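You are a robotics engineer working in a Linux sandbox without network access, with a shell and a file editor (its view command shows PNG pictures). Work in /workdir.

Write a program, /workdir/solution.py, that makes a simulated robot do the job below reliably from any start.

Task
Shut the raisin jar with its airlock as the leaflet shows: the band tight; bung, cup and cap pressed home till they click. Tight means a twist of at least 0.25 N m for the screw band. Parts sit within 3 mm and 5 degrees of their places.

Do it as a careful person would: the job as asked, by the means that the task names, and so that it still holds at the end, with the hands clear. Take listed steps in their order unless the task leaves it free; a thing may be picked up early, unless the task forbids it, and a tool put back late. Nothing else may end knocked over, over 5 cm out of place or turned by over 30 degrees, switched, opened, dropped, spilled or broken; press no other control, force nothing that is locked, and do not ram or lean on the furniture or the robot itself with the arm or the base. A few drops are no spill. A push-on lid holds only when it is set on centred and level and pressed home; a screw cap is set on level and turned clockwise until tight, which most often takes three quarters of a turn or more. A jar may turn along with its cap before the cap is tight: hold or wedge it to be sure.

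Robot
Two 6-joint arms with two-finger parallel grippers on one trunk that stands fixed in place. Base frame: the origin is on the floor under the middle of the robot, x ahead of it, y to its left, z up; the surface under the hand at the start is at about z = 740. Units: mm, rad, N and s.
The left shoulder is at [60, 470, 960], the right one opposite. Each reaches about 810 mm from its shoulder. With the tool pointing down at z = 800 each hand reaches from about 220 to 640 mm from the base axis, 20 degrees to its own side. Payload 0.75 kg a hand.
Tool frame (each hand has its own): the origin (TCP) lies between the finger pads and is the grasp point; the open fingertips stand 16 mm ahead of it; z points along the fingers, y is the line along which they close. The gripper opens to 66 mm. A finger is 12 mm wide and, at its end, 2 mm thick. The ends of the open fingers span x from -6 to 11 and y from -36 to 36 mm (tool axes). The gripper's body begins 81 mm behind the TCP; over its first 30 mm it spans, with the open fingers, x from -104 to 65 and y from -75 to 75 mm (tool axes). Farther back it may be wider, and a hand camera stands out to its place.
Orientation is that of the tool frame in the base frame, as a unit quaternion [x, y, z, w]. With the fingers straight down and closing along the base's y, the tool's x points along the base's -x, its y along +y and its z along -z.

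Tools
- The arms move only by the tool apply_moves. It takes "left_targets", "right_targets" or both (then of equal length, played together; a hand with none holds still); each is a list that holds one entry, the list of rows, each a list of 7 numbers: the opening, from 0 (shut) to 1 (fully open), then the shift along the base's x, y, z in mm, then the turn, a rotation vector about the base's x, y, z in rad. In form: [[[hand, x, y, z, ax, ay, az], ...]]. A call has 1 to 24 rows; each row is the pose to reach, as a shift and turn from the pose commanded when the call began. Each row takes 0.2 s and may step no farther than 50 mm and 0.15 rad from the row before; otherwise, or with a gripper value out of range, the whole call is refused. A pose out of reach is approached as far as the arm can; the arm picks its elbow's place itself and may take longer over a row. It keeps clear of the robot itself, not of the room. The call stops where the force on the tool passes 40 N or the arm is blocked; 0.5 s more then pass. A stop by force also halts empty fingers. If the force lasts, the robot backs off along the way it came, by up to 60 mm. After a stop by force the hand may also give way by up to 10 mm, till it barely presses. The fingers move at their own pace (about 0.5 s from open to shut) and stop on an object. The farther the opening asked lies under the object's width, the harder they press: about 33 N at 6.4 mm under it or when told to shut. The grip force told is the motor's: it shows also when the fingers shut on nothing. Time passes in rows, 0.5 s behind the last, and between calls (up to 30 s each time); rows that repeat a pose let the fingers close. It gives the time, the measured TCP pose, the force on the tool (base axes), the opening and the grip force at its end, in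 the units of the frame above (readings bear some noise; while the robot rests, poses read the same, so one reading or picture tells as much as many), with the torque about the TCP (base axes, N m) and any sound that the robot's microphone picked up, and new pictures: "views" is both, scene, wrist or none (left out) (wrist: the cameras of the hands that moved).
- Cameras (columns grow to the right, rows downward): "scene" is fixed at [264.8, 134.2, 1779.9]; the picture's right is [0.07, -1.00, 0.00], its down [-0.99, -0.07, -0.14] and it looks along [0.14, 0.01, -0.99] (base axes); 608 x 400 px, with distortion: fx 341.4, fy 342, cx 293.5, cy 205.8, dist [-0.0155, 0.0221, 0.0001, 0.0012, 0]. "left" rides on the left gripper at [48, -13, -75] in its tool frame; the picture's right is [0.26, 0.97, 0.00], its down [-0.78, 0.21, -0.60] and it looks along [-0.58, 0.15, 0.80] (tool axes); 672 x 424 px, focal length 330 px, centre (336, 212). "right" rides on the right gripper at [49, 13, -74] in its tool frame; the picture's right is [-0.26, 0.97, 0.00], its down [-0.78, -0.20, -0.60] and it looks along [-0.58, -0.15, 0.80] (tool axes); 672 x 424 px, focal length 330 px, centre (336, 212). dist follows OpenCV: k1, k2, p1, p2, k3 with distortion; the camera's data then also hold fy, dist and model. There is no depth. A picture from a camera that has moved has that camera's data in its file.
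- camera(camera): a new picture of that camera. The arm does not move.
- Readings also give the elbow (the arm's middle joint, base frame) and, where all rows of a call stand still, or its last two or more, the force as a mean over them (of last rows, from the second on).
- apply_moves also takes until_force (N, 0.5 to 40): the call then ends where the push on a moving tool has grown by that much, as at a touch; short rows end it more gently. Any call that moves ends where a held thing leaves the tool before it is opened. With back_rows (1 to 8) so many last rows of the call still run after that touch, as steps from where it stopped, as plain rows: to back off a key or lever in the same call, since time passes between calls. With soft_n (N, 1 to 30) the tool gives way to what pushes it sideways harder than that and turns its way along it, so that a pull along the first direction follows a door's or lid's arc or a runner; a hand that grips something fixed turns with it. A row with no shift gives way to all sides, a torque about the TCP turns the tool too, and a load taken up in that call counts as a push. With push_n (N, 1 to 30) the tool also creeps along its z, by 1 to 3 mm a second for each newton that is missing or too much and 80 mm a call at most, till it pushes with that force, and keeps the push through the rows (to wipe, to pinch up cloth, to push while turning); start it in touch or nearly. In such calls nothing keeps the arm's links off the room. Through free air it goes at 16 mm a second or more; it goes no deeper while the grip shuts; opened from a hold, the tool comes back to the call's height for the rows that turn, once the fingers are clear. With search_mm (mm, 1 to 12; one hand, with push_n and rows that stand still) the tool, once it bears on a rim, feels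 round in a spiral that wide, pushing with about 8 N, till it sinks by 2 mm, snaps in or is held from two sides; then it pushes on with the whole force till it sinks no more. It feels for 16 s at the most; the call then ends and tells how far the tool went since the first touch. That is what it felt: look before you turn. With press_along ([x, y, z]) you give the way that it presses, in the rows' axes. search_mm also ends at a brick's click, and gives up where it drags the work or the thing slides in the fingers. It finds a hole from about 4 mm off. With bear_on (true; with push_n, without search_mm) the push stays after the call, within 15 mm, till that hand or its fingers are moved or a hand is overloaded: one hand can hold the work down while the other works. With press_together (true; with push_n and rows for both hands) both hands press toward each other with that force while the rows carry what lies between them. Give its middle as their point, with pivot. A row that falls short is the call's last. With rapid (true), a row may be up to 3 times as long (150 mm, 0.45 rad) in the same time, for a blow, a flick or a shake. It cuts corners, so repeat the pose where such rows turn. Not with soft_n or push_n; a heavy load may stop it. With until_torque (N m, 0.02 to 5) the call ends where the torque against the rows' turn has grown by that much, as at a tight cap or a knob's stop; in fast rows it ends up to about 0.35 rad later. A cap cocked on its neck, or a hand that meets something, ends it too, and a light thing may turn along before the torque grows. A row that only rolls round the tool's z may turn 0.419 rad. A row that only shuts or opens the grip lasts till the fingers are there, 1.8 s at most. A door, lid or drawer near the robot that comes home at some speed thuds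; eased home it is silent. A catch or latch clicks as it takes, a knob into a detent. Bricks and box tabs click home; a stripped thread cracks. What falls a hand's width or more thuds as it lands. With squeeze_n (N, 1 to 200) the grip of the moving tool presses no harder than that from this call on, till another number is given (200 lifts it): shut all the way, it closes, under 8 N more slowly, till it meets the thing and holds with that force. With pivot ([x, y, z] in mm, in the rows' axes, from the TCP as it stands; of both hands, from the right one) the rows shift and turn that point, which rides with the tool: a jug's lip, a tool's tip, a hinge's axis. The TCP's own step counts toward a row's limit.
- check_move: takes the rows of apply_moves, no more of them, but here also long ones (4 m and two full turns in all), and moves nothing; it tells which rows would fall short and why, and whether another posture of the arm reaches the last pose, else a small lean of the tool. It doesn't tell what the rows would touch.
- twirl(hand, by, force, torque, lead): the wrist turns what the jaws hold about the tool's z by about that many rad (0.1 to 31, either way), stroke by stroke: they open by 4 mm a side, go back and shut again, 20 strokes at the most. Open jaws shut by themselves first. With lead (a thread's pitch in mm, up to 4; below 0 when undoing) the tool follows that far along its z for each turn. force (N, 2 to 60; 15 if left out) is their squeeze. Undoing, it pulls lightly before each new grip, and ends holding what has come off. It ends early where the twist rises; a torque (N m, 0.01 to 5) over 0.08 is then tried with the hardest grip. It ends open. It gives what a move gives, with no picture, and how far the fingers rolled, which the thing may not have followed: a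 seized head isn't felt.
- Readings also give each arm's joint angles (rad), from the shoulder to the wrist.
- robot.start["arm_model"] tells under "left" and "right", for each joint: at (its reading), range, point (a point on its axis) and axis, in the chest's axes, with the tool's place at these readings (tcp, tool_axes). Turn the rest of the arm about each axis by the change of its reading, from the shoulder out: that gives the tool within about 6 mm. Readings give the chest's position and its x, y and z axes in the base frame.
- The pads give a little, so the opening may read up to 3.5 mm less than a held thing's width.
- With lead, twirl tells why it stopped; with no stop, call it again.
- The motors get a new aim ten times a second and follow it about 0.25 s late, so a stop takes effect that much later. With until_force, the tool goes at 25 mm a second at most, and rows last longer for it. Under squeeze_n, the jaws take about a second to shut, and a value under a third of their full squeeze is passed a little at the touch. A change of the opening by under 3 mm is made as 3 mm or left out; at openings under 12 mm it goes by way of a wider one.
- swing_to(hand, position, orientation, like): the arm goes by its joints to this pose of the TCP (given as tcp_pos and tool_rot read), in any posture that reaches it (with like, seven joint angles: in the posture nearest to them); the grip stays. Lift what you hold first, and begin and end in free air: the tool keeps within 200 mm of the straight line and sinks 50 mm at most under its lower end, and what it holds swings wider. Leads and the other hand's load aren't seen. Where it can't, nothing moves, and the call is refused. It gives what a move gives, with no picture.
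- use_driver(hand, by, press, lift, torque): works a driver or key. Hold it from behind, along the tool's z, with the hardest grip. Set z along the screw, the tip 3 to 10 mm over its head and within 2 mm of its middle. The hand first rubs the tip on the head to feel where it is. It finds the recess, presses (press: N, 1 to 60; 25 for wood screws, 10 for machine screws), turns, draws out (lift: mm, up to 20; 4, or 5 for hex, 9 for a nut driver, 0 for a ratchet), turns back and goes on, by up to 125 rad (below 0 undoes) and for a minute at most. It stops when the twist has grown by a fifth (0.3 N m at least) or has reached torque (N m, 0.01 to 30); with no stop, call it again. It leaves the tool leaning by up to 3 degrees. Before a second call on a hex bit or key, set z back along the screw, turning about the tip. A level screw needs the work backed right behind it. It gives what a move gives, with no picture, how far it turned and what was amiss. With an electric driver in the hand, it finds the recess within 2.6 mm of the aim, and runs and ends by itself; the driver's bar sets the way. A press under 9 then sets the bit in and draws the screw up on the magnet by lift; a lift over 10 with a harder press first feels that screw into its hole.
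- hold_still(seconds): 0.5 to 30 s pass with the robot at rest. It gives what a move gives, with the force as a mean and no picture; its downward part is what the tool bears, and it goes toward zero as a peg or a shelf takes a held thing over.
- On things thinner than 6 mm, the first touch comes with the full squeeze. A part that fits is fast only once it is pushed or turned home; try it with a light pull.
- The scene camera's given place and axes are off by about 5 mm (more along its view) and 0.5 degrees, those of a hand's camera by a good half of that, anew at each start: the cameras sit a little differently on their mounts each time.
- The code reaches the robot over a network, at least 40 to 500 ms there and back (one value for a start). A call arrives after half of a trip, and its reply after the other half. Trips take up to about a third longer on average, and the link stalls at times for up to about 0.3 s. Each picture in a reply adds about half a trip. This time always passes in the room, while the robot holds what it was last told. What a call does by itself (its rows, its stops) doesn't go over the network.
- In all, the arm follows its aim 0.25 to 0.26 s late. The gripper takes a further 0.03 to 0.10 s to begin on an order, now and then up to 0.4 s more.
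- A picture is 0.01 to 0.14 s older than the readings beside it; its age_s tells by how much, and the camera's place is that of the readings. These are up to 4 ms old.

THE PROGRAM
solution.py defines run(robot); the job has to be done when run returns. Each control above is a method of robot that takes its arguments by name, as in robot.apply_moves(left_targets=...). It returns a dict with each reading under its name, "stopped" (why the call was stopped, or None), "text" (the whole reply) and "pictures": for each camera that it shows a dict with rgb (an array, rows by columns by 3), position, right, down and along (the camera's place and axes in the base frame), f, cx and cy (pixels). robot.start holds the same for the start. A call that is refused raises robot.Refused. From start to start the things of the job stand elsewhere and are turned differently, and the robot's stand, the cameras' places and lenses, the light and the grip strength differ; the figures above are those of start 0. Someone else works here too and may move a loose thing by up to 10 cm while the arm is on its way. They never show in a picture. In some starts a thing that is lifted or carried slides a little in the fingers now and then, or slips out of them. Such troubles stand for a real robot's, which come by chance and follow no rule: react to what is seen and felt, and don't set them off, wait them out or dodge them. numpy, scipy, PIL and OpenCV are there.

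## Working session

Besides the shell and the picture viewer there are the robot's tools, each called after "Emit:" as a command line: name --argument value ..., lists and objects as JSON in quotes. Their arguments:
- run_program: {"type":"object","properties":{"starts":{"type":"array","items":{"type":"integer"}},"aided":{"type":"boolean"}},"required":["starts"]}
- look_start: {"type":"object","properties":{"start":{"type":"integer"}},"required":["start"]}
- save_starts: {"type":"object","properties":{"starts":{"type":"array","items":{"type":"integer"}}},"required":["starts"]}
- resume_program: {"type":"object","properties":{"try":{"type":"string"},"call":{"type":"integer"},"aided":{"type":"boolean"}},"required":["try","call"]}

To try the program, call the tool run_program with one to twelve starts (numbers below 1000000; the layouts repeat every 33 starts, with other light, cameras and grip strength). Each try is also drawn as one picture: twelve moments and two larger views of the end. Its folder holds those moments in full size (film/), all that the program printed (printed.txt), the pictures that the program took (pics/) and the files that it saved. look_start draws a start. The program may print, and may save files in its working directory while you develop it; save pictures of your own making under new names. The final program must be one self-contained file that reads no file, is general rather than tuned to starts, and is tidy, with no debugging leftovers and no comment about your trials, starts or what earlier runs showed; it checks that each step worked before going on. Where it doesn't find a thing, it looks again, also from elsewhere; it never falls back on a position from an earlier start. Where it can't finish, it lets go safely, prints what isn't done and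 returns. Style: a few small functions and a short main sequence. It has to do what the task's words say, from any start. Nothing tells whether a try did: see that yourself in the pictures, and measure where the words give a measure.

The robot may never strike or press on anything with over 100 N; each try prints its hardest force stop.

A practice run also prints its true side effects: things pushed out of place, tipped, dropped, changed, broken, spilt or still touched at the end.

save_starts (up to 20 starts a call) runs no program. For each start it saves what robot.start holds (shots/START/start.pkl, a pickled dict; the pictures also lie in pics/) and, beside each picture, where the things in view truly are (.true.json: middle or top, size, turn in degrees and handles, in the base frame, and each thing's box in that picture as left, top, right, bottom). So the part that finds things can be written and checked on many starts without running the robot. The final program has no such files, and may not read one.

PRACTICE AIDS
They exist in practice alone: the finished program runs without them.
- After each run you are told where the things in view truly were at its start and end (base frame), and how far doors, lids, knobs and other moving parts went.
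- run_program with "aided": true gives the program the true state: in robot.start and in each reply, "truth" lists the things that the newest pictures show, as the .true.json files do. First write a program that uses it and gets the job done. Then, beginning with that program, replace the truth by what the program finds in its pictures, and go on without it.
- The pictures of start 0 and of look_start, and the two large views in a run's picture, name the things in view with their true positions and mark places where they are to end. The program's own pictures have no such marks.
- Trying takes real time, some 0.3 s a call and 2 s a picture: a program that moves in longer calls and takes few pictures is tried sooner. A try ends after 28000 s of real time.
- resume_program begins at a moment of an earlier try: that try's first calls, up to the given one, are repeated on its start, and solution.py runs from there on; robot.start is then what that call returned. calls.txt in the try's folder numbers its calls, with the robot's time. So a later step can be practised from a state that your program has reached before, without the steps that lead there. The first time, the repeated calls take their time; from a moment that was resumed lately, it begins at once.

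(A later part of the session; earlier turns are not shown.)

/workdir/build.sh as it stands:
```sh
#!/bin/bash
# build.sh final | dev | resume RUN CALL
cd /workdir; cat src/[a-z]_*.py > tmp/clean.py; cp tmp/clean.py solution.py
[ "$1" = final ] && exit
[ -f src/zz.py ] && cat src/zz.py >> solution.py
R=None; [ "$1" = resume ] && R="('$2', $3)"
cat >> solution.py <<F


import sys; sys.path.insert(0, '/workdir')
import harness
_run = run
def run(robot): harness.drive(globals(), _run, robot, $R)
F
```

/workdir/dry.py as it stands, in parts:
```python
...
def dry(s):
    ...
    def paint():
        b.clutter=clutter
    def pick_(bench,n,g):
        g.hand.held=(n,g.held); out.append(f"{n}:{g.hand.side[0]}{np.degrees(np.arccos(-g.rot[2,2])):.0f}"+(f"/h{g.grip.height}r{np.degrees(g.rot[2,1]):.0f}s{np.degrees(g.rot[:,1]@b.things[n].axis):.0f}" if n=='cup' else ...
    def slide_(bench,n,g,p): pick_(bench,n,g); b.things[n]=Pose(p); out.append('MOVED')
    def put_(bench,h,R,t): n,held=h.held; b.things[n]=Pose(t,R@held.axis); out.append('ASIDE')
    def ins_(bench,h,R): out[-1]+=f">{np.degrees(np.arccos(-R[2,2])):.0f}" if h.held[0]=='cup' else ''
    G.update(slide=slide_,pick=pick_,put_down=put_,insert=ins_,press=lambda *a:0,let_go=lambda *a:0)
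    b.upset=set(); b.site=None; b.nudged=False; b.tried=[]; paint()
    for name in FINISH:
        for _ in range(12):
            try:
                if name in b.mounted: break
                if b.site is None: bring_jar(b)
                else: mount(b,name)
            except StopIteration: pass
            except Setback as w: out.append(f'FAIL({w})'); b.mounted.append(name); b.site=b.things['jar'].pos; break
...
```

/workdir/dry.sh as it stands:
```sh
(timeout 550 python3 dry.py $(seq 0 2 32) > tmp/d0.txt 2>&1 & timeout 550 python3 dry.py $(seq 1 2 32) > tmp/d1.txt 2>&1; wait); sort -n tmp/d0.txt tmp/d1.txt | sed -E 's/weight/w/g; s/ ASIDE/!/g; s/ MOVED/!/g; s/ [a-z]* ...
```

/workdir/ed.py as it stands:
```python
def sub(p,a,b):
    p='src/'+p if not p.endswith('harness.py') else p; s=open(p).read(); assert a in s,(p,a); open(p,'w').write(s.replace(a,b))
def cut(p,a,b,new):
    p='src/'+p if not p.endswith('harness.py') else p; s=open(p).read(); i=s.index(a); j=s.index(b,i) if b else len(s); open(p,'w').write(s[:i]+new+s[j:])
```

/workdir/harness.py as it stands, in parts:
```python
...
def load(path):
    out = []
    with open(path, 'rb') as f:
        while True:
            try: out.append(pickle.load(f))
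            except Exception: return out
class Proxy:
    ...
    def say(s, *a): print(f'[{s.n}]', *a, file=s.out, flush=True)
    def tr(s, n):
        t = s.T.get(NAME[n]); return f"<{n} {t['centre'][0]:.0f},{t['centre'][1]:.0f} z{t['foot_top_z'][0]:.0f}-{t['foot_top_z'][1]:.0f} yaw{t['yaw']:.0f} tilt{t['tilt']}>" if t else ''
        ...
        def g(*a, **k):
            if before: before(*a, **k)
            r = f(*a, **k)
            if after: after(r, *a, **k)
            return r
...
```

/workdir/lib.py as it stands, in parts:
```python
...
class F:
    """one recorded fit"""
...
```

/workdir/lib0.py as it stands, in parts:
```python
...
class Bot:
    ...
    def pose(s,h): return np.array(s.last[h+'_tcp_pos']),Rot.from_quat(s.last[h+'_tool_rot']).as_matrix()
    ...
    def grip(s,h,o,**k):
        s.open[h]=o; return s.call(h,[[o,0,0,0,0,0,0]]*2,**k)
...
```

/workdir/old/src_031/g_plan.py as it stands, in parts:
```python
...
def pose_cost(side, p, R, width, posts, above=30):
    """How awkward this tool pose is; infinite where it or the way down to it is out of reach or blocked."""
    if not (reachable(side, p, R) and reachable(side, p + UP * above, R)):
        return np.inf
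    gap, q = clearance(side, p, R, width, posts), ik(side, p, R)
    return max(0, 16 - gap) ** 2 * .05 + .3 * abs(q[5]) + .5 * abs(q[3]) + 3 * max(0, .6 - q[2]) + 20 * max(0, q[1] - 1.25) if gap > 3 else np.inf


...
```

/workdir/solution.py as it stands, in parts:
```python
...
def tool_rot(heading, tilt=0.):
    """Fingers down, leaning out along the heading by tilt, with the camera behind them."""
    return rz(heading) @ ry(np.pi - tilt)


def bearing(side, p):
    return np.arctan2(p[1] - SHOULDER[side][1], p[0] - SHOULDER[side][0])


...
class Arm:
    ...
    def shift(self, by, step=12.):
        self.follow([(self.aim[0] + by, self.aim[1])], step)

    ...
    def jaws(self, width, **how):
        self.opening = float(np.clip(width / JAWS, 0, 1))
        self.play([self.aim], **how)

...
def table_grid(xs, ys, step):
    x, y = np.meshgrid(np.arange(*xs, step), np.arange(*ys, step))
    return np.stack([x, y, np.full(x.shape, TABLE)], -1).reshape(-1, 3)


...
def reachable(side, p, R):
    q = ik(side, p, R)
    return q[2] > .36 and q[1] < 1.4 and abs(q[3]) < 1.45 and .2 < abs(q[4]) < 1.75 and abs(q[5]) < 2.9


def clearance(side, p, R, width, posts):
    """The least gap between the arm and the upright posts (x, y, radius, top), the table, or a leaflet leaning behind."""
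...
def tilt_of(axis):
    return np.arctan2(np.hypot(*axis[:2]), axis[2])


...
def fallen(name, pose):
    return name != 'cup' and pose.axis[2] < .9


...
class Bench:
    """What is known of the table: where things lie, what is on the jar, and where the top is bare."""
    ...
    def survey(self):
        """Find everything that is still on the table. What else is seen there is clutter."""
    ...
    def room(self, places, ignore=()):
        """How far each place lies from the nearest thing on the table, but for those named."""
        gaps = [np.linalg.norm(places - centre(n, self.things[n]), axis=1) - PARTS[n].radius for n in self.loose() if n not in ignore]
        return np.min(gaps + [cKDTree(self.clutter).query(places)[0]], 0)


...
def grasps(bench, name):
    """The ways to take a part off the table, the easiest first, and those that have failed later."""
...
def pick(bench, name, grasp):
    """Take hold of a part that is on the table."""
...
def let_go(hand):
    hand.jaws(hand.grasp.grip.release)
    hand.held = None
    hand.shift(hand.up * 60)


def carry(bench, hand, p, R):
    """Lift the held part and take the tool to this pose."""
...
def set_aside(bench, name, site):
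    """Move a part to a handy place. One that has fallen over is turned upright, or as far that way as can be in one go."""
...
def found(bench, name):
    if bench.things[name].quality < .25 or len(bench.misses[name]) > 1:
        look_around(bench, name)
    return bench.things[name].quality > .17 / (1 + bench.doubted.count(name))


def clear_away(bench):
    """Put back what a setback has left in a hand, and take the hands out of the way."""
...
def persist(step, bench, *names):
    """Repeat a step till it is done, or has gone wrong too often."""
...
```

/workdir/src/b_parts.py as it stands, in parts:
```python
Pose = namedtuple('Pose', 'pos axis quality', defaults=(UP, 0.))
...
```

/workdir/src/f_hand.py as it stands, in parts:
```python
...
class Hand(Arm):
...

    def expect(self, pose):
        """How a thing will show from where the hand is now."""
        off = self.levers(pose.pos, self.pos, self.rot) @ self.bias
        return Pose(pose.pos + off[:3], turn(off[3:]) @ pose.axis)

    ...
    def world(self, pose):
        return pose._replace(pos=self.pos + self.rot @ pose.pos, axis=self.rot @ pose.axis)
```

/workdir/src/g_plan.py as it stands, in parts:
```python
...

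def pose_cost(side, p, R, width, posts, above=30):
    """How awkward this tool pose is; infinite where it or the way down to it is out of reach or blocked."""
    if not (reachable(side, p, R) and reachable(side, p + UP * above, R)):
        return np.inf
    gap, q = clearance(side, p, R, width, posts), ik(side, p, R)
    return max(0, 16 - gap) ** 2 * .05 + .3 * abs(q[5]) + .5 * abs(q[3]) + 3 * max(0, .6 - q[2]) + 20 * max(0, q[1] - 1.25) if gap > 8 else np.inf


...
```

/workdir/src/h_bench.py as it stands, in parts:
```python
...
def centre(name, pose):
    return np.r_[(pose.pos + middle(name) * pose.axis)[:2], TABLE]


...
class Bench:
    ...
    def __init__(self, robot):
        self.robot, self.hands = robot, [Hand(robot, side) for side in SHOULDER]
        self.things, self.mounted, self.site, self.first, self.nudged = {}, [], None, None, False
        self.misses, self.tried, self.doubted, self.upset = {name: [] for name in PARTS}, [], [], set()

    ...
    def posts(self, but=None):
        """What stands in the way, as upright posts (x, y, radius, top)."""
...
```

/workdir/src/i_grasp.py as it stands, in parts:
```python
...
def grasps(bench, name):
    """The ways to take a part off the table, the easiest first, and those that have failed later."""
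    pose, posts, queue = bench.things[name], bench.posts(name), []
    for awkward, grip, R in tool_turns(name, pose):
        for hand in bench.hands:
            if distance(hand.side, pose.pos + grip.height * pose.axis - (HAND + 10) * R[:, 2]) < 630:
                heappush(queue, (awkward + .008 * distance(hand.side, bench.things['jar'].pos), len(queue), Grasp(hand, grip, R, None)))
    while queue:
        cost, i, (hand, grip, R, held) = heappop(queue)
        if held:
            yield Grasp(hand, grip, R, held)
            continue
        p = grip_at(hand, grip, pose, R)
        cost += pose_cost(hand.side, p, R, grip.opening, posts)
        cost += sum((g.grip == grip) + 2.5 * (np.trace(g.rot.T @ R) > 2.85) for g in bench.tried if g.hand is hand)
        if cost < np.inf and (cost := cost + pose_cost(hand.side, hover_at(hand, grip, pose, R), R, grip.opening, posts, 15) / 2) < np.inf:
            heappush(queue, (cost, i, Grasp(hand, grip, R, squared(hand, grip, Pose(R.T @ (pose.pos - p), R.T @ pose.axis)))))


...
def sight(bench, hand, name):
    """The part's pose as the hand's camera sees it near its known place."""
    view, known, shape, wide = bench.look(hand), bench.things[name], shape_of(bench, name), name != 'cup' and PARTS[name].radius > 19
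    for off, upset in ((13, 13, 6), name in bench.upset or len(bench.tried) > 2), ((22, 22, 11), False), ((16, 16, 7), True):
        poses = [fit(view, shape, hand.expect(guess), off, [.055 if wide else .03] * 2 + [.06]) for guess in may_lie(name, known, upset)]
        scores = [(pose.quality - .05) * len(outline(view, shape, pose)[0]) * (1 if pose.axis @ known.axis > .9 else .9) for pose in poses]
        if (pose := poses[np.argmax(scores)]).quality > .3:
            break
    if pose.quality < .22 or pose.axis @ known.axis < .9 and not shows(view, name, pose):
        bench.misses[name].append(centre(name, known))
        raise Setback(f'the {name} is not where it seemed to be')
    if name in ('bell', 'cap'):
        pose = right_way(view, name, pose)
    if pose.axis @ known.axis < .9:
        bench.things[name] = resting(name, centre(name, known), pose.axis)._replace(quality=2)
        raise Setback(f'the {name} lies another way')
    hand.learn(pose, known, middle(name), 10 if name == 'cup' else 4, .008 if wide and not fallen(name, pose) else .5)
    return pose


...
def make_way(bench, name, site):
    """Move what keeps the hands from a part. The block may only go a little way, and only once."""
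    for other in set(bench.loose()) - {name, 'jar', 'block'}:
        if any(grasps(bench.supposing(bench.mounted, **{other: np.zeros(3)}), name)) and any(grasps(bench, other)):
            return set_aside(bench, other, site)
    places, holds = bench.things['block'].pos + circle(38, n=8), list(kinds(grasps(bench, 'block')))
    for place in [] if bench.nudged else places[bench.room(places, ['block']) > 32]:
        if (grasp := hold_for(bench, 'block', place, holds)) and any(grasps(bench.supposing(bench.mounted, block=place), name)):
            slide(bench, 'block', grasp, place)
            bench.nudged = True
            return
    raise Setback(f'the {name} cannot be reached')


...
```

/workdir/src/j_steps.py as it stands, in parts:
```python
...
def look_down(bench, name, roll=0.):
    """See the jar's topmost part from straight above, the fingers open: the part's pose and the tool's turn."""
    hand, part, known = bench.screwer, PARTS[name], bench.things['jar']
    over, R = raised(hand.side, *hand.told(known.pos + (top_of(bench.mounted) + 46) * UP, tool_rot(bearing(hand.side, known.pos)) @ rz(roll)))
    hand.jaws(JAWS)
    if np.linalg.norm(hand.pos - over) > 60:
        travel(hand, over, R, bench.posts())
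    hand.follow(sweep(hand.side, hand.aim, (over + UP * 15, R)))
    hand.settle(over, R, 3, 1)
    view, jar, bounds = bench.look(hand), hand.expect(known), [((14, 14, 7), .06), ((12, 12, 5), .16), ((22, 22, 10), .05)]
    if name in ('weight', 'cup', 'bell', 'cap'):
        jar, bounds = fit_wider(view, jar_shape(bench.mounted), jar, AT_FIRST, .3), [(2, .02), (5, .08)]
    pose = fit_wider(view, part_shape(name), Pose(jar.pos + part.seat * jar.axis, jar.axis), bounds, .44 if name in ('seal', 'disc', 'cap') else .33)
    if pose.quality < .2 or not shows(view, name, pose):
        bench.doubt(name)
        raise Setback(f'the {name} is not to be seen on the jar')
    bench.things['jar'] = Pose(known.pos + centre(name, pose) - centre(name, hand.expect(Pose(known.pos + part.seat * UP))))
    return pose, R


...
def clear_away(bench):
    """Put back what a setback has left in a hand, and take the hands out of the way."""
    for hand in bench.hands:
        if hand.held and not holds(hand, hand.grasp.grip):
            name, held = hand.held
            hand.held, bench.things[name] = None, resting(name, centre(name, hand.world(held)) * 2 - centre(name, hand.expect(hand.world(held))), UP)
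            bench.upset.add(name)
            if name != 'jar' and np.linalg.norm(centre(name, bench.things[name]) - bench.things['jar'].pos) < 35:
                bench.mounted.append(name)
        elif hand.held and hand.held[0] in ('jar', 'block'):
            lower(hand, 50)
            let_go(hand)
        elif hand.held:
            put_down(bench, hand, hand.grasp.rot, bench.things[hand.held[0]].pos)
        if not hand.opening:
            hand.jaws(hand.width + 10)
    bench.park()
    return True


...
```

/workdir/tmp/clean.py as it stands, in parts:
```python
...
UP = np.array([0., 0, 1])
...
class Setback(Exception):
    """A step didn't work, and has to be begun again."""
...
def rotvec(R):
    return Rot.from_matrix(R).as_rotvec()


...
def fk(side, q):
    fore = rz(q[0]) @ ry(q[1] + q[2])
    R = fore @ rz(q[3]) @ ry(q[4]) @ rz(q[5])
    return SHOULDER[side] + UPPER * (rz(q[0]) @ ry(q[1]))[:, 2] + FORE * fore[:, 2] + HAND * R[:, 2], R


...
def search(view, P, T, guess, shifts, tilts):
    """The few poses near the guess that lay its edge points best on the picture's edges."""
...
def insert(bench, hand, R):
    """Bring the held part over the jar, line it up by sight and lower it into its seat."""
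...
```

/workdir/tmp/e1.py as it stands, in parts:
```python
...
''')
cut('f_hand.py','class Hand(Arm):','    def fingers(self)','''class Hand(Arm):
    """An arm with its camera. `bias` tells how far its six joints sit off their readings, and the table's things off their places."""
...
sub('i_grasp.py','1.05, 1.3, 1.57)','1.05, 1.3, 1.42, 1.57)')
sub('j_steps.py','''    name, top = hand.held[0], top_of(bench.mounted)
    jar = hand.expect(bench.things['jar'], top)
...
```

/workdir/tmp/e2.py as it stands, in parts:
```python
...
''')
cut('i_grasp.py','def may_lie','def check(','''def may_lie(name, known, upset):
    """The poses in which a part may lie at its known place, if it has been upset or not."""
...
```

```bash
cd /workdir; cat > tmp/jo4.py <<'E'
import sys; sys.path.insert(0,'.')
from lib import *
D=pickle.load(open('tmp/jo.pkl','rb'))
def levers(side,q,P):
    p,R=fk(side,q); J=[]
    for e in np.eye(6):
        p1,R1=fk(side,q+1e-4*e); w=rotvec(R1@R.T)*1e4; J.append(np.r_[(p1-p)*1e4+np.cross(w,P-p),np.cross(w,UP)[:2]])
    return np.array(J).T
for rows in D.values():
    for r in rows: r['J']=levers(r['side'],r['q'],r['seen'])
def run(sig,own,shared):
    rng=np.random.default_rng(0); E=[];F=[];O=[]
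    for run,rows in D.items():
        s0=np.r_[sig,own,sig,own,shared]; x=np.zeros(21); C=np.diag(s0**2); sc=np.r_[rng.normal(0,8,2),0]; n={'left':0,'right':0}
        for k,r in enumerate(rows):
            J=np.zeros((5,21)); i=9*(r['side']=='left'); J[:,i:i+9]=np.c_[r['J'],np.eye(5,3)]; J[:,18:]=np.eye(5,3)
            y=np.r_[r['seen']-r['true']+sc+np.r_[rng.normal(0,2,2),0],r['axis'][:2]]; e=y-J@x; C[i:i+6,i:i+6]+=np.diag(sig**2)*.03
            N=np.diag(np.r_[4,4,2,[.008 if r['wide'] else .5]*2]**2); K=C@J.T@np.linalg.inv(J@C@J.T+N); x=x+K@e; C=C-K@J@C
            if k: (E if n[r['side']] else F).append(e[:3])
            n[r['side']]+=1
            if k in(3,len(rows)-1): O.append(x[18:20]-sc[:2])
    pc=lambda v:np.percentile(v,[50,90,100]).round(1); E,F,O=map(np.array,(E,F,O))
    print('later',pc(np.hypot(*E[:,:2].T)),pc(abs(E[:,2])),'first of other hand',len(F),pc(np.hypot(*F[:,:2].T)),pc(abs(F[:,2])),'offset err',pc(np.hypot(*O.T)))
sg=np.array([.01,.008,.012,.03,.025,.03])
run(sg,[10,10,3],[0,0,0]); run(sg,[0,0,0],[10,10,3]); run(sg,[2,2,2],[10,10,2])
E
python3 tmp/jo4.py
```

```text
later [ 3.9  6.9 22.5] [ 0.7  2.3 11.2] first of other hand 12 [11.3 23.9 28.8] [ 2.2  9.  13. ] offset err [ 8.7 14.4 18.7]
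later [ 3.9  7.  22.4] [ 0.7  2.3 11.2] first of other hand 12 [11.2 15.8 19.4] [ 1.7  9.1 13.4] offset err [ 5.2 11.5 13.7]
later [ 3.9  7.  22.6] [ 0.7  2.3 11.2] first of other hand 12 [11.2 15.7 19.6] [ 2.2  9.1 13.2] offset err [ 5.3 11.1 13.3]
```

```bash
cd /workdir; cat > tmp/cupdir.py <<'E'
import re,glob,numpy as np
out=[]
for f in sorted(glob.glob('runs/0[23]*/out.txt')):
    by={}
    for m in re.finditer(r'\[(\d+)\]\s+fit cup r1[0-9] .*? ax \[(-?[\d.]+), (-?[\d.]+), .*? q(-?[\d.]+) <cup.*?yaw(-?\d+) tilt(\d+)',open(f).read()):
        if int(m[6])>80: by.setdefault(m[1],[]).append([float(x) for x in m.groups()[1:]])
    for c,v in by.items():
        if len(v)>=6:
            v=np.array(v[:6]); a,b=v[:3,2].max(),v[3:,2].max()
            if max(a,b)>.2: out.append((round(a/max(b,.01),2),a,b,f[5:-8],c))
out.sort(); print(len(out)); print(*out[:12],sep='\n'); print(np.percentile([o[0] for o in out],[10,25,50]))
E
python3 tmp/cupdir.py
```

```text
147
(np.float64(0.37), np.float64(0.15), np.float64(0.4), '025_start46', '435')
(np.float64(0.38), np.float64(0.17), np.float64(0.45), '030_start60', '399')
(np.float64(0.42), np.float64(0.19), np.float64(0.45), '030_start57', '468')
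(np.float64(0.42), np.float64(0.2), np.float64(0.48), '030_start58', '446')
(np.float64(0.44), np.float64(0.24), np.float64(0.54), '024_start6', '397')
(np.float64(0.47), np.float64(0.15), np.float64(0.32), '030_start64', '491')
(np.float64(0.47), np.float64(0.26), np.float64(0.55), '025_start34', '349')
(np.float64(0.49), np.float64(0.21), np.float64(0.43), '025_start48', '739')
(np.float64(0.49), np.float64(0.22), np.float64(0.45), '025_start41', '590')
(np.float64(0.49), np.float64(0.24), np.float64(0.49), '024_start6', '379')
(np.float64(0.5), np.float64(0.21), np.float64(0.42), '025_start41', '619')
(np.float64(0.5), np.float64(0.22), np.float64(0.44), '025_start41', '563')
[0.55 0.6  0.67]
```

```bash
cd /workdir; cat > tmp/cupdir.py <<'E'
import re,glob,numpy as np
out=[]
for f in sorted(glob.glob('runs/0[23]*/out.txt')):
    by={}; txt=open(f).read()
    for m in re.finditer(r'\[(\d+)\]\s+fit cup r1[0-9] .*? ax \[(-?[\d.]+), (-?[\d.]+), .*? q(-?[\d.]+) <cup.*?yaw(-?\d+) tilt(\d+)',txt):
        if int(m[6])>80: by.setdefault(m[1],[]).append([float(x) for x in m.groups()[1:]])
    for c,v in by.items():
        v=np.array(v); i=v[:,2].argmax(); o=v[:,:2]@v[i,:2]<0
        if o.any() and v[i,2]>.2:
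            sb=re.search(rf'\[{c}\] SETBACK (.*)',txt)
            out.append((float(round(v[o,2].max()/v[i,2],2)),float(v[i,2]),f[5:-8],c,sb and sb[1]))
out.sort(reverse=True); print(len(out)); print(*out[:8],sep='\n'); print(np.percentile([o[0] for o in out],[10,50,90])); print([o for o in out if o[4]])
E
python3 tmp/cupdir.py
```

```text
147
(1.0, 0.38, '030_start64', '511', None)
(1.0, 0.25, '025_start48', '102', 'the cup lies another way')
(0.98, 0.43, '026_start64', '593', None)
(0.96, 0.23, '023_start5', '385', None)
(0.92, 0.37, '030_start62', '577', None)
(0.92, 0.24, '025_start48', '38', None)
(0.89, 0.46, '026_start49', '533', None)
(0.89, 0.36, '032_start64', '484', 'the cup lies another way')
[0.5   0.66  0.864]
[(1.0, 0.25, '025_start48', '102', 'the cup lies another way'), (0.89, 0.36, '032_start64', '484', 'the cup lies another way'), (0.86, 0.29, '023_start6', '365', 'the cup lies another way'), (0.81, 0.26, '023_start3', '391', 'the cup lies another way'), (0.79, 0.33, '023_start6', '356', 'the cup lies another way'), (0.71, 0.28, '023_start3', '384', 'the cup lies another way'), (0.7, 0.33, '023_start6', '374', 'the cup lies another way'), (0.59, 0.29, '023_start3', '377', 'the cup lies another way'), (0.55, 0.38, '025_start48', '673', 'the cup lies another way'), (0.41, 0.39, '024_start3', '331', 'the cup lies another way')]
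```

```bash
cd /workdir; cat > tmp/e3.py <<'E'
from ed import *
sub('g_plan.py','if gap > 8 else','if gap > 3 else')
sub('i_grasp.py','> .9 else .9) for','> .9 else .85) for')
sub('i_grasp.py','''    pose, posts, queue = bench.things[name], bench.posts(name), []
''','''    pose, posts, queue = bench.things[name], bench.posts(name) + (name == 'cup') * bench.margin * np.array([0, 0, 1, 1]), []
''')
sub('i_grasp.py','''    raise Setback(f'the {name} cannot be reached')''','''    bench.margin, bench.things[name] = 0, bench.things[name]._replace(quality=1)
    raise Setback(f'the {name} cannot be reached')''')
sub('h_bench.py','self.site, self.first, self.nudged = {}, [], None, None, False','self.site, self.first, self.nudged, self.margin = {}, [], None, None, False, 6')
s=open('dry.py').read().replace('b.upset=set();','b.upset=set(); b.margin=6;'); open('dry.py','w').write(s)
sub('f_hand.py','''    def expect(self, pose):
        """How a thing will show from where the hand is now."""
        off = self.levers(pose.pos, self.pos, self.rot) @ self.bias
''','''    def expect(self, pose, way=1):
        """How a thing will show from where the hand is now; or, the other way, where a thing that shows so is on the table."""
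        off = way * self.levers(pose.pos, self.pos, self.rot) @ self.bias
''')
sub('j_steps.py',"Pose(known.pos + centre(name, pose) - centre(name, hand.expect(Pose(known.pos + part.seat * UP))))","Pose(centre(name, hand.expect(pose, -1)))")
sub('j_steps.py',"centre(name, hand.world(held)) * 2 - centre(name, hand.expect(hand.world(held)))","centre(name, hand.expect(hand.world(held), -1))")
E
python3 tmp/e3.py; ./build.sh dev; bash dry.sh > tmp/dry8.txt; diff <(sed 's/ [0-9]*s$//' tmp/dry3.txt) <(sed 's/ [0-9]*s$//' tmp/dry8.txt) | cut -c1-220; grep -h "LEARN" runs/032_start43/out.txt | sed 's/  */ /g' | cut -c1-130 | awk 'NR%3==1'; grep -h "DOWN" runs/032_start43/out.txt | cut -c1-50 | tr '\n' ' '
```

```text
1,2c1,2
< 0 w:l0! jar:l8! cup:l50/h66s-15>40
< 1 jar:l16! cup:r12/h48r9! cup:l0/h48>90 bell:r0!
---
> 0 w:l0! jar:l8! cup:l48/h66r-17>45
> 1 jar:l16! cup:r17/h13r17! cup:l0/h48>90 bell:r0!
4c4
< 3 w:l24 cup:r0/h48>90 cap:l32!
---
> 3 w:l24 cup:r20/h48r-8s-15>74 cap:l32!
14c14
< 13 jar:l0! cup:r39/h48>51
---
> 13 jar:l0! cup:r33/h48r-9>58
16c16
< 15 bung:r16! jar:r0! disc:l39! cup:r45/h66r-24s-15>58
---
> 15 bung:r16! jar:r0! disc:l39! cup:r51/h66r-24s-15>51
19c19
< 18 disc:r39! band:l24 cup:r0/h48s-15>90
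---
> 18 disc:r39! band:l24 cup:r8/h13! cup:l0/h48>90
23,24c23,24
< 22 jar:r16! w:l24! disc:r24 bung:l32! cup:r8/h48s15>98
< 23 jar:r16! seal:r32 disc:l39! cup:r9/h48r-8s15>90
---
> 22 jar:r16! w:l24! disc:r24 bung:l32! cup:r16/h48s15>106
> 23 jar:r16! seal:r32 disc:l39! cup:r30/h48r-24s15>66
27c27
< 26 jar:l0! band:l32 cup:l48/h13r39! cup:l0/h48>90 bell:r32!
---
> 26 jar:l0! cup:l52/h13r-45! cup:l0/h48s-15>90 bell:r32!
29,31c29,31
< 28 jar:r8! w:r32 disc:l32 bung:r32 cup:r12/h48r-9>98 bell:l45!
< 29 band:r0! cup:l23/h48r17! jar:r32! cup:l24/h48>66 bell:l24
< 30 jar:r0! w:l24 seal:l24 disc:r32 bung:r32 cup:r0/h48>90
---
> 28 jar:r8! w:r32 disc:l32 bung:r32 cup:l16/h48>106 bell:l45!
> 29 band:r0! cup:l26/h48r16s15! jar:r32! cup:l24/h48>66 bell:l24
> 30 jar:r0! w:l24 seal:l24 disc:r32 bung:r32 cup:r9/h48r9>90
33c33
< 32 jar:l0! disc:l24 cup:l9/h48r9>90 bell:l24 cap:r0!
---
> 32 jar:l0! disc:l24 cup:l9/h48r8s-15>90 bell:l24 cap:r0!
[11] LEARN sight post [ 1. -2.1 0.1 -0.1 0.1] bias [-0.3 0. 0.3 -2.2 1. -0.2] [ 6. -13. 0.1]
[59] LEARN sight post [ 0.8 2.2 0.5 -0.1 0.2] bias [ 0.2 0.1 0.6 -4.2 1.6 -0.4] [ 6. -3.5 0.6]
[125] LEARN sight post [-1.3 0.2 -0.2 -0.6 -0. ] bias [ 0.4 0.2 0.7 -5. 2. 1. ] [ 6.9 -1.8 0.8]
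[206] LEARN beside post [-3.4 1.3 0.5 -0.3 0.1] bias [ 0.5 0.1 0.5 -5.5 1.2 1.6] [ 5.7 -2.4 1. ]
[264] LEARN screw post [ -6.8 8.9 109.4 -0.3 -0. ] bias [ 0.5 0.1 0.5 -6. 0.7 1.9] [ 5.1 -2.2 1. ]
[329] LEARN screw post [ -4.8 9.3 107.1 0.3 0.1] bias [ 0.5 0. 0.5 -6. 0.7 2. ] [ 5.1 -2.2 1. ]
[386] LEARN beside post [-4. 3.4 0.5 0.3 0.5] bias [ 0.6 0.1 0.7 -6.1 1. 1.9] [ 4.3 -2.4 1. ]
[448] LEARN beside post [ 3.7 1.9 0.3 0.3 -0.3] bias [ 0.7 0.1 0.6 -5.9 1.3 3. ] [ 4.9 -1.9 1.4]
[525] LEARN sight post [-1.6 -0.3 0.1 -0.3 -0.2] bias [ 0.8 0.1 0.6 -5.7 1.6 3.1] [ 5.3 -2.2 1.6]
[598] LEARN sight post [1.3 0.5 0.6 0.2 0.1] bias [ 0.8 0. 0.4 -5.5 1.9 3.2] [ 5.3 -1.8 1.3]
[51]   DOWN weight tilt 1.7 q0.43 z94.4 <weight 39 [99]   DOWN seal tilt 13.3 q0.58 z119.3 <seal 400, [117]   DOWN seal tilt 1.2 q0.59 z114.0 <seal 396, [162]   DOWN disc tilt 0.5 q0.55 z116.7 <disc 395, [183]   DOWN disc tilt 0.5 q0.56 z116.6 <disc 395, [238]   DOWN band tilt 0.8 q0.38 z113.5 <band 394, [264]   DOWN band tilt 0.6 q0.40 z109.6 <band 392, [285]   DOWN band tilt 0.4 q0.40 z108.7 <band 391, [309]   DOWN band tilt 0.5 q0.42 z107.2 <band 389, [329]   DOWN band tilt 0.5 q0.40 z106.9 <band 388, [349]   DOWN band tilt 0.5 q0.42 z107.1 <band 387, [411]   DOWN bung tilt 0.2 q0.63 z129.9 <bung 387, [475]   DOWN cup tilt 0.5 q0.41 z133.7 <cup 386,-2 [562]   DOWN bell tilt 0.2 q0.44 z172.9 <bell 384, [634]   DOWN cap tilt 0.6 q0.70 z200.1 <cap 386,-2 
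```

```bash
cd /workdir; cat > tmp/e4.py <<'E'
from ed import *
sub('g_plan.py','if gap > 3 else','if gap > least else')
sub('g_plan.py','def pose_cost(side, p, R, width, posts, above=30):','def pose_cost(side, p, R, width, posts, above=30, least=3):')
sub('i_grasp.py',''' + (name == 'cup') * bench.margin * np.array([0, 0, 1, 1]), []''',', []')
sub('i_grasp.py','''cost += pose_cost(hand.side, p, R, grip.opening, posts)''','''cost += pose_cost(hand.side, p, R, grip.opening, posts, least=3 + bench.margin * (name == 'cup'))''')
E
python3 tmp/e4.py; ./build.sh dev; bash dry.sh > tmp/dry8.txt; diff <(sed 's/ [0-9]*s$//' tmp/dry3.txt) <(sed 's/ [0-9]*s$//' tmp/dry8.txt) | cut -c1-220; ls old; cat old/zz* 2>/dev/null | head -60
```

```text
2c2
< 1 jar:l16! cup:r12/h48r9! cup:l0/h48>90 bell:r0!
---
> 1 jar:l16! cup:r9/h13r9! cup:l0/h48>90 bell:r0!
4c4
< 3 w:l24 cup:r0/h48>90 cap:l32!
---
> 3 w:l24 cup:r9/h48r-8s-15>90 cap:l32!
19c19
< 18 disc:r39! band:l24 cup:r0/h48s-15>90
---
> 18 disc:r39! band:l24 cup:r8/h13! cup:l0/h48>90
24c24
< 23 jar:r16! seal:r32 disc:l39! cup:r9/h48r-8s15>90
---
> 23 jar:r16! seal:r32 disc:l39! cup:r38/h48r-16s15>51
27c27
< 26 jar:l0! band:l32 cup:l48/h13r39! cup:l0/h48>90 bell:r32!
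---
> 26 jar:l0! cup:l50/h13r-43s15! cup:l0/h48>90 bell:r32!
a_motion.py
b_plan.py
clean_025.py
dev.py
e1.py
e2.py
e2lib.py
e3.py
e4.py
e5.py
src_024
src_025
src_026
src_030
src_031
zz_backlash.py


def run(robot):
    bench = Bench(robot); bench.survey(); say = robot.say
    name = 'band'
    for _ in range(3):
        try:
            grasp = grasps(bench, name, 1)[0][0]; hand = grasp.hand; hand.parked = False; R = grasp.rot
            over = grip_at(hand, name, bench.things[name], R) + UP * 45
            travel(hand, over - UP * 25, R, bench.posts()); hand.settle(over, R, 1, 3); pose = sight(bench, hand, name); break
        except Setback:
            bench.survey()
    q0 = ik(hand.side, *hand.aim); ref = pose; B = rz(bearing(hand.side, pose.pos))
    def shot(tag):
        p = fit(hand.look(), Shape(PARTS[name].tubes), ref, 7, 20., .03)
        say('SHOT', tag, 'rad/tan/z', (p.pos - ref.pos) @ B, 'ax', np.degrees((p.axis - ref.axis) @ B)[:2], 'lag', 1000 * (ik(hand.side, hand.pos, hand.rot) - q0), round(p.quality, 2))
    for j in range(6):
        e = np.eye(6)[j] * (1 if j != 4 else -1)
        for s, size in ((1, .07), (-1, .07), (1, .07), (-1, .07)) + (((1, .018), (1, .018), (-1, .07), (1, .03), (1, .03), (-1, .07), (1, .045), (1, .045)) if j == 0 else ()):
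            size = min(size, .04) if j in (1, 2) and s < 0 else size
            far = fk(hand.side, q0 - s * size * e)
            hand.follow([far, far, fk(hand.side, q0 - s * .4 * size * e), fk(hand.side, q0)]); shot(f'j{j} {s:+d} {size}')
```

```bash
cd /workdir; cat > src/zz.py <<'E'


print = lambda *a: None


def drop(bench, name):
    robot = bench.robot
    clear_away(bench); bench.survey()
    if harness.NAME[name] in robot.T and robot.T[harness.NAME[name]]['tilt'] > 20: return True
    if not found(bench, name): return True
    bench.tried = []
    grasp = next(g for g in grasps(bench, name) if abs(g.held.axis[0]) < .6); hand = grasp.hand
    places = table_grid((300, 560), (-250, 250), 20); places = places[np.argsort(-bench.room(places, [name]))][:60]
    for lean in 2.1, 1.9, 1.7, 1.5:
        for place in places:
            p, R = place + UP * 115, tool_rot(bearing(hand.side, place), lean)
            if reachable(hand.side, p, R) and clearance(hand.side, p, R, 66, bench.posts(name)) > 15:
                pick(bench, name, grasp); carry(bench, hand, p, R); hand.jaws(66); robot.hold_still(seconds=2); hand.shift(UP * 60)
                bench.drops = getattr(bench, 'drops', 0) + 1
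                return bench.drops % 2 == 0
    return True


def right(bench, name):
    clear_away(bench); bench.survey()
    bench.robot.say('STATE', name, bench.robot.tr(name), 'known', centre(name, bench.things[name]), round(np.degrees(tilt_of(bench.things[name].axis))))
    if not found(bench, name): raise Setback('not found')
    was = fallen(name, bench.things[name])
    if was:
        set_aside(bench, name, bench.things['jar'].pos)
    else:
        grasp = next(grasps(bench, name), None)
        if not grasp: raise Setback('no grasp')
        pick(bench, name, grasp); let_go(grasp.hand)
    bench.tried = []
    return not was


def run(robot):
    bench = Bench(robot); persist(get_ready, bench)
    for name in 'bell', 'cap', 'bung', 'seal', 'disc', 'band', 'weight':
        bench.drops = 0; bench.upset.discard(name)
        robot.say('DROP', name); persist(drop, bench, name); bench.tried = []
        robot.say('RIGHT', name, robot.tr(name)); ok = persist(right, bench, name); bench.tried = []
        clear_away(bench); bench.survey(); robot.say('RESULT', name, ok, robot.tr(name))
E
./build.sh dev; python3 -m py_compile solution.py
```

```text
(no output)
```

Emit:
run_program --starts '[9,13,20,21]' --aided true

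```text
start 9: the program ran to its end; ended at 295 s after 103 calls; force stops 0; side effects: none; picture: runs/033_start9/film.png
truly, at the start (base frame, mm): raisin jar middle [436.0, -159.0, 799.0], turned 73.0 degrees; stoneware weight middle [495.0, -33.0, 752.0], turned -13.0 degrees; jar seal middle [300.0, 8.0, 745.0], turned -87.0 degrees; lid disc middle [548.0, -103.0, 750.0], turned 2.0 degrees; airlock bell middle [375.0, -334.0, 755.0], turned 55.0 degrees; screw band middle [337.0, -167.0, 750.0], turned -175.0 degrees; bored bung middle [555.0, -242.0, 749.0], turned 54.0 degrees; airlock cup middle [487.0, 58.0, 756.0], turned -18.0 degrees; vent cap middle [237.0, -89.0, 746.0], turned 64.0 degrees; dried starter pack middle [285.0, 175.0, 748.0], turned -4.0 degrees; salt pack middle [395.0, 175.0, 748.0], turned 5.0 degrees; airlock block middle [490.0, -270.0, 750.0], turned -90.0 degrees; malt tin middle [495.0, 180.0, 748.0], turned -90.0 degrees; brown mailer right inner wall middle [351.0, 279.0, 741.0], turned to -0.0 degrees (shut 90.0, open 0.0); brown mailer right wall top middle [351.0, 312.0, 741.0], turned to -0.0 degrees (shut 90.0, open 0.0); mill deck middle [440.0, -693.0, 758.0], turned -90.0 degrees
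truly, at the end (base frame, mm): raisin jar middle [436.0, -159.0, 799.0], turned 73.0 degrees; stoneware weight middle [495.0, -33.0, 752.0], turned -13.0 degrees; jar seal middle [300.0, 8.0, 745.0], turned -87.0 degrees; lid disc middle [548.0, -103.0, 750.0], turned 2.0 degrees; airlock bell middle [452.0, 177.0, 750.0], turned 3.0 degrees; screw band middle [337.0, -167.0, 750.0], turned -175.0 degrees; bored bung middle [555.0, -242.0, 749.0], turned 54.0 degrees; airlock cup middle [487.0, 58.0, 756.0], turned -18.0 degrees; vent cap middle [218.0, -8.0, 746.0], turned 76.0 degrees; brown mailer left front ear middle [270.0, 582.0, 741.0], turned to -0.0 degrees (shut 90.0, open 0.0); brown mailer left outer wall middle [351.0, 594.0, 741.0], turned to -0.0 degrees (shut 90.0, open 0.0); brown mailer left wall top middle [351.0, 628.0, 741.0], turned to -0.0 degrees (shut 90.0, open 0.0); brown mailer front wall middle [269.0, 470.0, 741.0], turned to 0.0 degrees (shut 90.0, open 0.0); brown mailer middle [351.0, 470.0, 741.0], turned -90.0 degrees; brown mailer left inner wall middle [351.0, 661.0, 741.0], turned to -0.0 degrees (shut 90.0, open 0.0); brown mailer left back ear middle [432.0, 582.0, 741.0], turned to 0.0 degrees (shut 90.0, open 0.0)
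truly, parts that move: brown mailer right inner wall turns from 90 (shut) to 0 (open) degrees: -0 at the start, -0 to -0 on the way, -0 at the end; brown mailer right wall top turns from 90 (shut) to 0 (open) degrees: -0 at the start, -0 to -0 on the way, -0 at the end; brown mailer left front ear turns from 90 (shut) to 0 (open) degrees: -0 at the start, -0 to -0 on the way, -0 at the end; brown mailer left outer wall turns from 90 (shut) to 0 (open) degrees: -0 at the start, -0 to -0 on the way, -0 at the end; brown mailer left wall top turns from 90 (shut) to 0 (open) degrees: -0 at the start, -0 to -0 on the way, -0 at the end; brown mailer front wall turns from 90 (shut) to 0 (open) degrees: 0 at the start, 0 to 0 on the way, 0 at the end; brown mailer left inner wall turns from 90 (shut) to 0 (open) degrees: -0 at the start, -0 to -0 on the way, -0 at the end; brown mailer left back ear turns from 90 (shut) to 0 (open) degrees: 0 at the start, 0 to 0 on the way, 0 at the end
Traceback (most recent call last):
  File "/workdir/harness.py", line 108, in drive
    try: main(P)
         ~~~~^^^
  File "solution.py", line 1417, in run
    robot.say('DROP', name); persist(drop, bench, name); bench.tried = []
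                             ~~~~~~~^^^^^^^^^^^^^^^^^^^
  File "solution.py", line 1357, in persist
    if step(bench, *names):
       ~~~~^^^^^^^^^^^^^^^
  File "solution.py", line 1386, in drop
    grasp = next(g for g in grasps(bench, name) if abs(g.held.axis[0]) < .6); hand = grasp.hand
StopIteration

start 13: the program ran to its end; ended at 2587 s after 932 calls; force stops 0; side effects: yeast weight is still touched; picture: runs/033_start13/film.png
truly, at the start (base frame, mm): raisin jar middle [395.0, 4.0, 799.0], turned -149.0 degrees; stoneware weight middle [290.0, 19.0, 752.0], turned 7.0 degrees; jar seal middle [296.0, 132.0, 745.0], turned -46.0 degrees; lid disc middle [515.0, 130.0, 750.0], turned 47.0 degrees; airlock bell middle [358.0, 247.0, 755.0], turned -129.0 degrees; screw band middle [406.0, -141.0, 750.0], turned -160.0 degrees; bored bung middle [314.0, 204.0, 749.0], turned -167.0 degrees; airlock cup middle [570.0, -3.0, 756.0], turned 65.0 degrees; vent cap middle [213.0, 34.0, 746.0], turned 145.0 degrees; salt pack middle [395.0, 325.0, 748.0], turned 5.0 degrees; dried starter pack middle [285.0, 325.0, 748.0], turned -4.0 degrees; airlock block middle [490.0, -120.0, 750.0], turned -90.0 degrees; malt tin middle [495.0, 330.0, 748.0], turned -90.0 degrees; brown mailer right inner wall middle [351.0, 429.0, 741.0], turned to -0.0 degrees (shut 90.0, open 0.0); brown mailer right wall top middle [351.0, 462.0, 741.0], turned to -0.0 degrees (shut 90.0, open 0.0); brown mailer right outer wall middle [351.0, 496.0, 741.0], turned to -0.0 degrees (shut 90.0, open 0.0)
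truly, at the end (base frame, mm): raisin jar middle [395.0, 4.0, 799.0], turned -149.0 degrees; stoneware weight middle [407.0, 145.0, 937.0], turned 68.0 degrees; jar seal middle [450.0, 348.0, 750.0], turned -115.0 degrees; lid disc middle [581.0, 91.0, 750.0], turned 65.0 degrees; airlock bell middle [506.0, 226.0, 755.0], turned -12.0 degrees; screw band middle [328.0, 138.0, 771.0], turned 90.0 degrees; bored bung middle [550.0, 17.0, 751.0], turned -109.0 degrees; airlock cup middle [602.0, -19.0, 756.0], turned -26.0 degrees; vent cap middle [449.0, 59.0, 746.0], turned 155.0 degrees; salt pack middle [395.0, 325.0, 748.0], turned 5.0 degrees; malt tin middle [499.0, 326.0, 748.0], turned -89.0 degrees; dried starter pack middle [285.0, 325.0, 748.0], turned -4.0 degrees; mill deck middle [440.0, -543.0, 758.0], turned -90.0 degrees; airlock block middle [490.0, -120.0, 750.0], turned -90.0 degrees; brown mailer right inner wall middle [351.0, 429.0, 741.0], turned to -0.0 degrees (shut 90.0, open 0.0); leaflet middle [744.0, 60.0, 873.0], turned -93.0 degrees
truly, parts that move: brown mailer right inner wall turns from 90 (shut) to 0 (open) degrees: -0 at the start, -0 to -0 on the way, -0 at the end; brown mailer right wall top turns from 90 (shut) to 0 (open) degrees: -0 at the start, -0 to -0 on the way, -0 at the end; brown mailer right outer wall turns from 90 (shut) to 0 (open) degrees: -0 at the start, -0 to -0 on the way, -0 at the end; brown mailer right front ear turns from 90 (shut) to 0 (open) degrees: -0 at the start, -0 to -0 on the way, -0 at the end; brown mailer front wall turns from 90 (shut) to 0 (open) degrees: 0 at the start, 0 to 0 on the way, 0 at the end; brown mailer right back ear turns from 90 (shut) to 0 (open) degrees: 0 at the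 start, 0 to 0 on the way, 0 at the end; brown mailer back wall turns from 90 (shut) to 0 (open) degrees: -0 at the start, -0 to -0 on the way, -0 at the end; brown mailer left front ear turns from 90 (shut) to 0 (open) degrees: -0 at the start, -0 to -0 on the way, -0 at the end
_matrix(R).as_quat().tolist(), like=np.insert(q, 2, 0).tolist()))
                      ~~~~~~~~~~~~~~~~~~~^^^^^^^^^^^^^^^^^^^^^^^^^^^^^^^^^^^^^^^^^^^^^^^^^^^^^^^^^^^^^^^^^^^^^^^^^^^^^^^^^^^^^^^^^^^^^^^^^^^^^^^^^^^^^^^^^^^^^^^^^^
  File "/workdir/harness.py", line 43, in call
    else: r = getattr(s.robot, name)(**k)
              ~~~~~~~~~~~~~~~~~~~~~~^^^^^
           ~~~~~~~~~~~~^^
Refused: it found no way there; nothing moved

start 20: the program ran to its end; ended at 990 s after 397 calls; force stops 0; side effects: yeast vent is still touched; picture: runs/033_start20/film.png
truly, at the start (base frame, mm): raisin jar middle [372.0, 38.0, 799.0], turned -40.0 degrees; stoneware weight middle [345.0, 147.0, 752.0], turned 76.0 degrees; jar seal middle [362.0, -104.0, 745.0], turned 19.0 degrees; lid disc middle [524.0, 90.0, 750.0], turned -152.0 degrees; airlock bell middle [371.0, -189.0, 755.0], turned 156.0 degrees; screw band middle [461.0, -174.0, 750.0], turned -84.0 degrees; bored bung middle [461.0, 212.0, 749.0], turned 3.0 degrees; airlock cup middle [488.0, -73.0, 756.0], turned -1.0 degrees; vent cap middle [304.0, -179.0, 746.0], turned 16.0 degrees; dried starter pack middle [335.0, 275.0, 748.0], turned -4.0 degrees; salt pack middle [445.0, 275.0, 748.0], turned 5.0 degrees; airlock block middle [540.0, -170.0, 750.0], turned -90.0 degrees; malt tin middle [545.0, 280.0, 748.0], turned -90.0 degrees; brown mailer right inner wall middle [401.0, 379.0, 741.0],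 turned to -0.0 degrees (shut 90.0, open 0.0); brown mailer right wall top middle [401.0, 412.0, 741.0], turned to -0.0 degrees (shut 90.0, open 0.0)
truly, at the end (base frame, mm): raisin jar middle [372.0, 38.0, 799.0], turned -40.0 degrees; stoneware weight middle [345.0, 147.0, 752.0], turned 76.0 degrees; jar seal middle [362.0, -104.0, 745.0], turned 19.0 degrees; lid disc middle [524.0, 90.0, 750.0], turned -152.0 degrees; airlock bell middle [281.0, 175.0, 755.0], turned 166.0 degrees; screw band middle [461.0, -174.0, 750.0], turned -84.0 degrees; bored bung middle [461.0, 212.0, 749.0], turned 3.0 degrees; airlock cup middle [489.0, -53.0, 756.0], turned 88.0 degrees; vent cap middle [295.0, -96.0, 941.0], turned -100.0 degrees; brown mailer front wall middle [319.0, 570.0, 741.0], turned to 0.0 degrees (shut 90.0, open 0.0); brown mailer middle [401.0, 570.0, 741.0], turned -90.0 degrees; brown mailer right front ear middle [320.0, 458.0, 741.0], turned to -0.0 degrees (shut 90.0, open 0.0); airlock block middle [540.0, -170.0, 750.0], turned -90.0 degrees; brown mailer left front ear middle [320.0, 683.0, 741.0], turned to -0.0 degrees (shut 90.0, open 0.0); brown mailer right outer wall middle [401.0, 446.0, 741.0], turned to -0.0 degrees (shut 90.0, open 0.0); brown mailer left outer wall middle [401.0, 694.0, 741.0], turned to -0.0 degrees (shut 90.0, open 0.0)
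truly, parts that move: brown mailer right inner wall turns from 90 (shut) to 0 (open) degrees: -0 at the start, -0 to -0 on the way, -0 at the end; brown mailer right wall top turns from 90 (shut) to 0 (open) degrees: -0 at the start, -0 to -0 on the way, -0 at the end; brown mailer front wall turns from 90 (shut) to 0 (open) degrees: 0 at the start, 0 to 0 on the way, 0 at the end; brown mailer right front ear turns from 90 (shut) to 0 (open) degrees: -0 at the start, -0 to -0 on the way, -0 at the end; brown mailer right outer wall turns from 90 (shut) to 0 (open) degrees: -0 at the start, -0 to -0 on the way, -0 at the end; brown mailer left outer wall turns from 90 (shut) to 0 (open) degrees: -0 at the start, -0 to -0 on the way, -0 at the end; brown mailer back wall turns from 90 (shut) to 0 (open) degrees: -0 at the start, -0 to -0 on the way, -0 at the end; brown mailer left front ear turns from 90 (shut) to 0 (open) degrees: -0 at the start, -0 to -0 on the way, -0 at the end
^^^^^^^^^^^^^^^^^^^^^^^^^^^^^^^^^^^^^^^^^
  File "solution.py", line 979, in put_down
    carry(bench, hand, *hand.told(target + 25 * UP - R @ held.pos, R))
    ~~~~~^^^^^^^^^^^^^^^^^^^^^^^^^^^^^^^^^^^^^^^^^^^^^^^^^^^^^^^^^^^^^
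  File "solution.py", line 945, in carry
    hand.shift(hand.up * 45)
    ~~~~~~~~~~^^^^^^^^^^^^^^
  File "solution.py", line 126, in shift
    self.follow([(self.aim[0] + by, self.aim[1])], step)
    ~~~~~~~~~~~^^^^^^^^^^^^^^^^^^^^^^^^^^^^^^^^^^^^^^^^^
  File "solution.py", line 123, in follow
    raise Setback(why.split(';')[0])
<run_path>.Setback: the arm fell short

start 21: the program ran to its end; ended at 1946 s after 787 calls; force stops 0; side effects: none; picture: runs/033_start21/film.png
truly, at the start (base frame, mm): raisin jar middle [494.0, -156.0, 799.0], turned -48.0 degrees; stoneware weight middle [396.0, -215.0, 752.0], turned -106.0 degrees; jar seal middle [249.0, -111.0, 745.0], turned 75.0 degrees; lid disc middle [530.0, 79.0, 750.0], turned -115.0 degrees; airlock bell middle [445.0, -42.0, 755.0], turned 88.0 degrees; screw band middle [334.0, -74.0, 750.0], turned -95.0 degrees; bored bung middle [324.0, -4.0, 749.0], turned -89.0 degrees; airlock cup middle [327.0, -260.0, 756.0], turned -109.0 degrees; vent cap middle [254.0, -205.0, 746.0], turned -64.0 degrees; salt pack middle [395.0, 175.0, 748.0], turned 5.0 degrees; dried starter pack middle [285.0, 175.0, 748.0], turned -4.0 degrees; malt tin middle [495.0, 180.0, 748.0], turned -90.0 degrees; brown mailer right inner wall middle [351.0, 279.0, 741.0], turned to -0.0 degrees (shut 90.0, open 0.0); leaflet middle [688.0, -120.0, 873.0], turned -92.0 degrees; brown mailer right wall top middle [351.0, 312.0, 741.0], turned to -0.0 degrees (shut 90.0, open 0.0); airlock block middle [490.0, -270.0, 750.0], turned -90.0 degrees
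truly, at the end (base frame, mm): 
truly, parts that move: brown mailer right inner wall turns from 90 (shut) to 0 (open) degrees: -0 at the start, -0 to -0 on the way, -0 at the end; brown mailer right wall top turns from 90 (shut) to 0 (open) degrees: -0 at the start, -0 to -0 on the way, -0 at the end; brown mailer left front ear turns from 90 (shut) to 0 (open) degrees: -0 at the start, -0 to -0 on the way, -0 at the end; brown mailer left outer wall turns from 90 (shut) to 0 (open) degrees: -0 at the start, -0 to -0 on the way, -0 at the end; brown mailer left wall top turns from 90 (shut) to 0 (open) degrees: -0 at the start, -0 to -0 on the way, -0 at the end; brown mailer front wall turns from 90 (shut) to 0 (open) degrees: 0 at the start, 0 to 0 on the way, 0 at the end; brown mailer left inner wall turns from 90 (shut) to 0 (open) degrees: -0 at the start, -0 to -0 on the way, -0 at the end; brown mailer left back ear turns from 90 (shut) to 0 (open) degrees: 0 at the start, 0 to 0 on the way, 0 at the end
```

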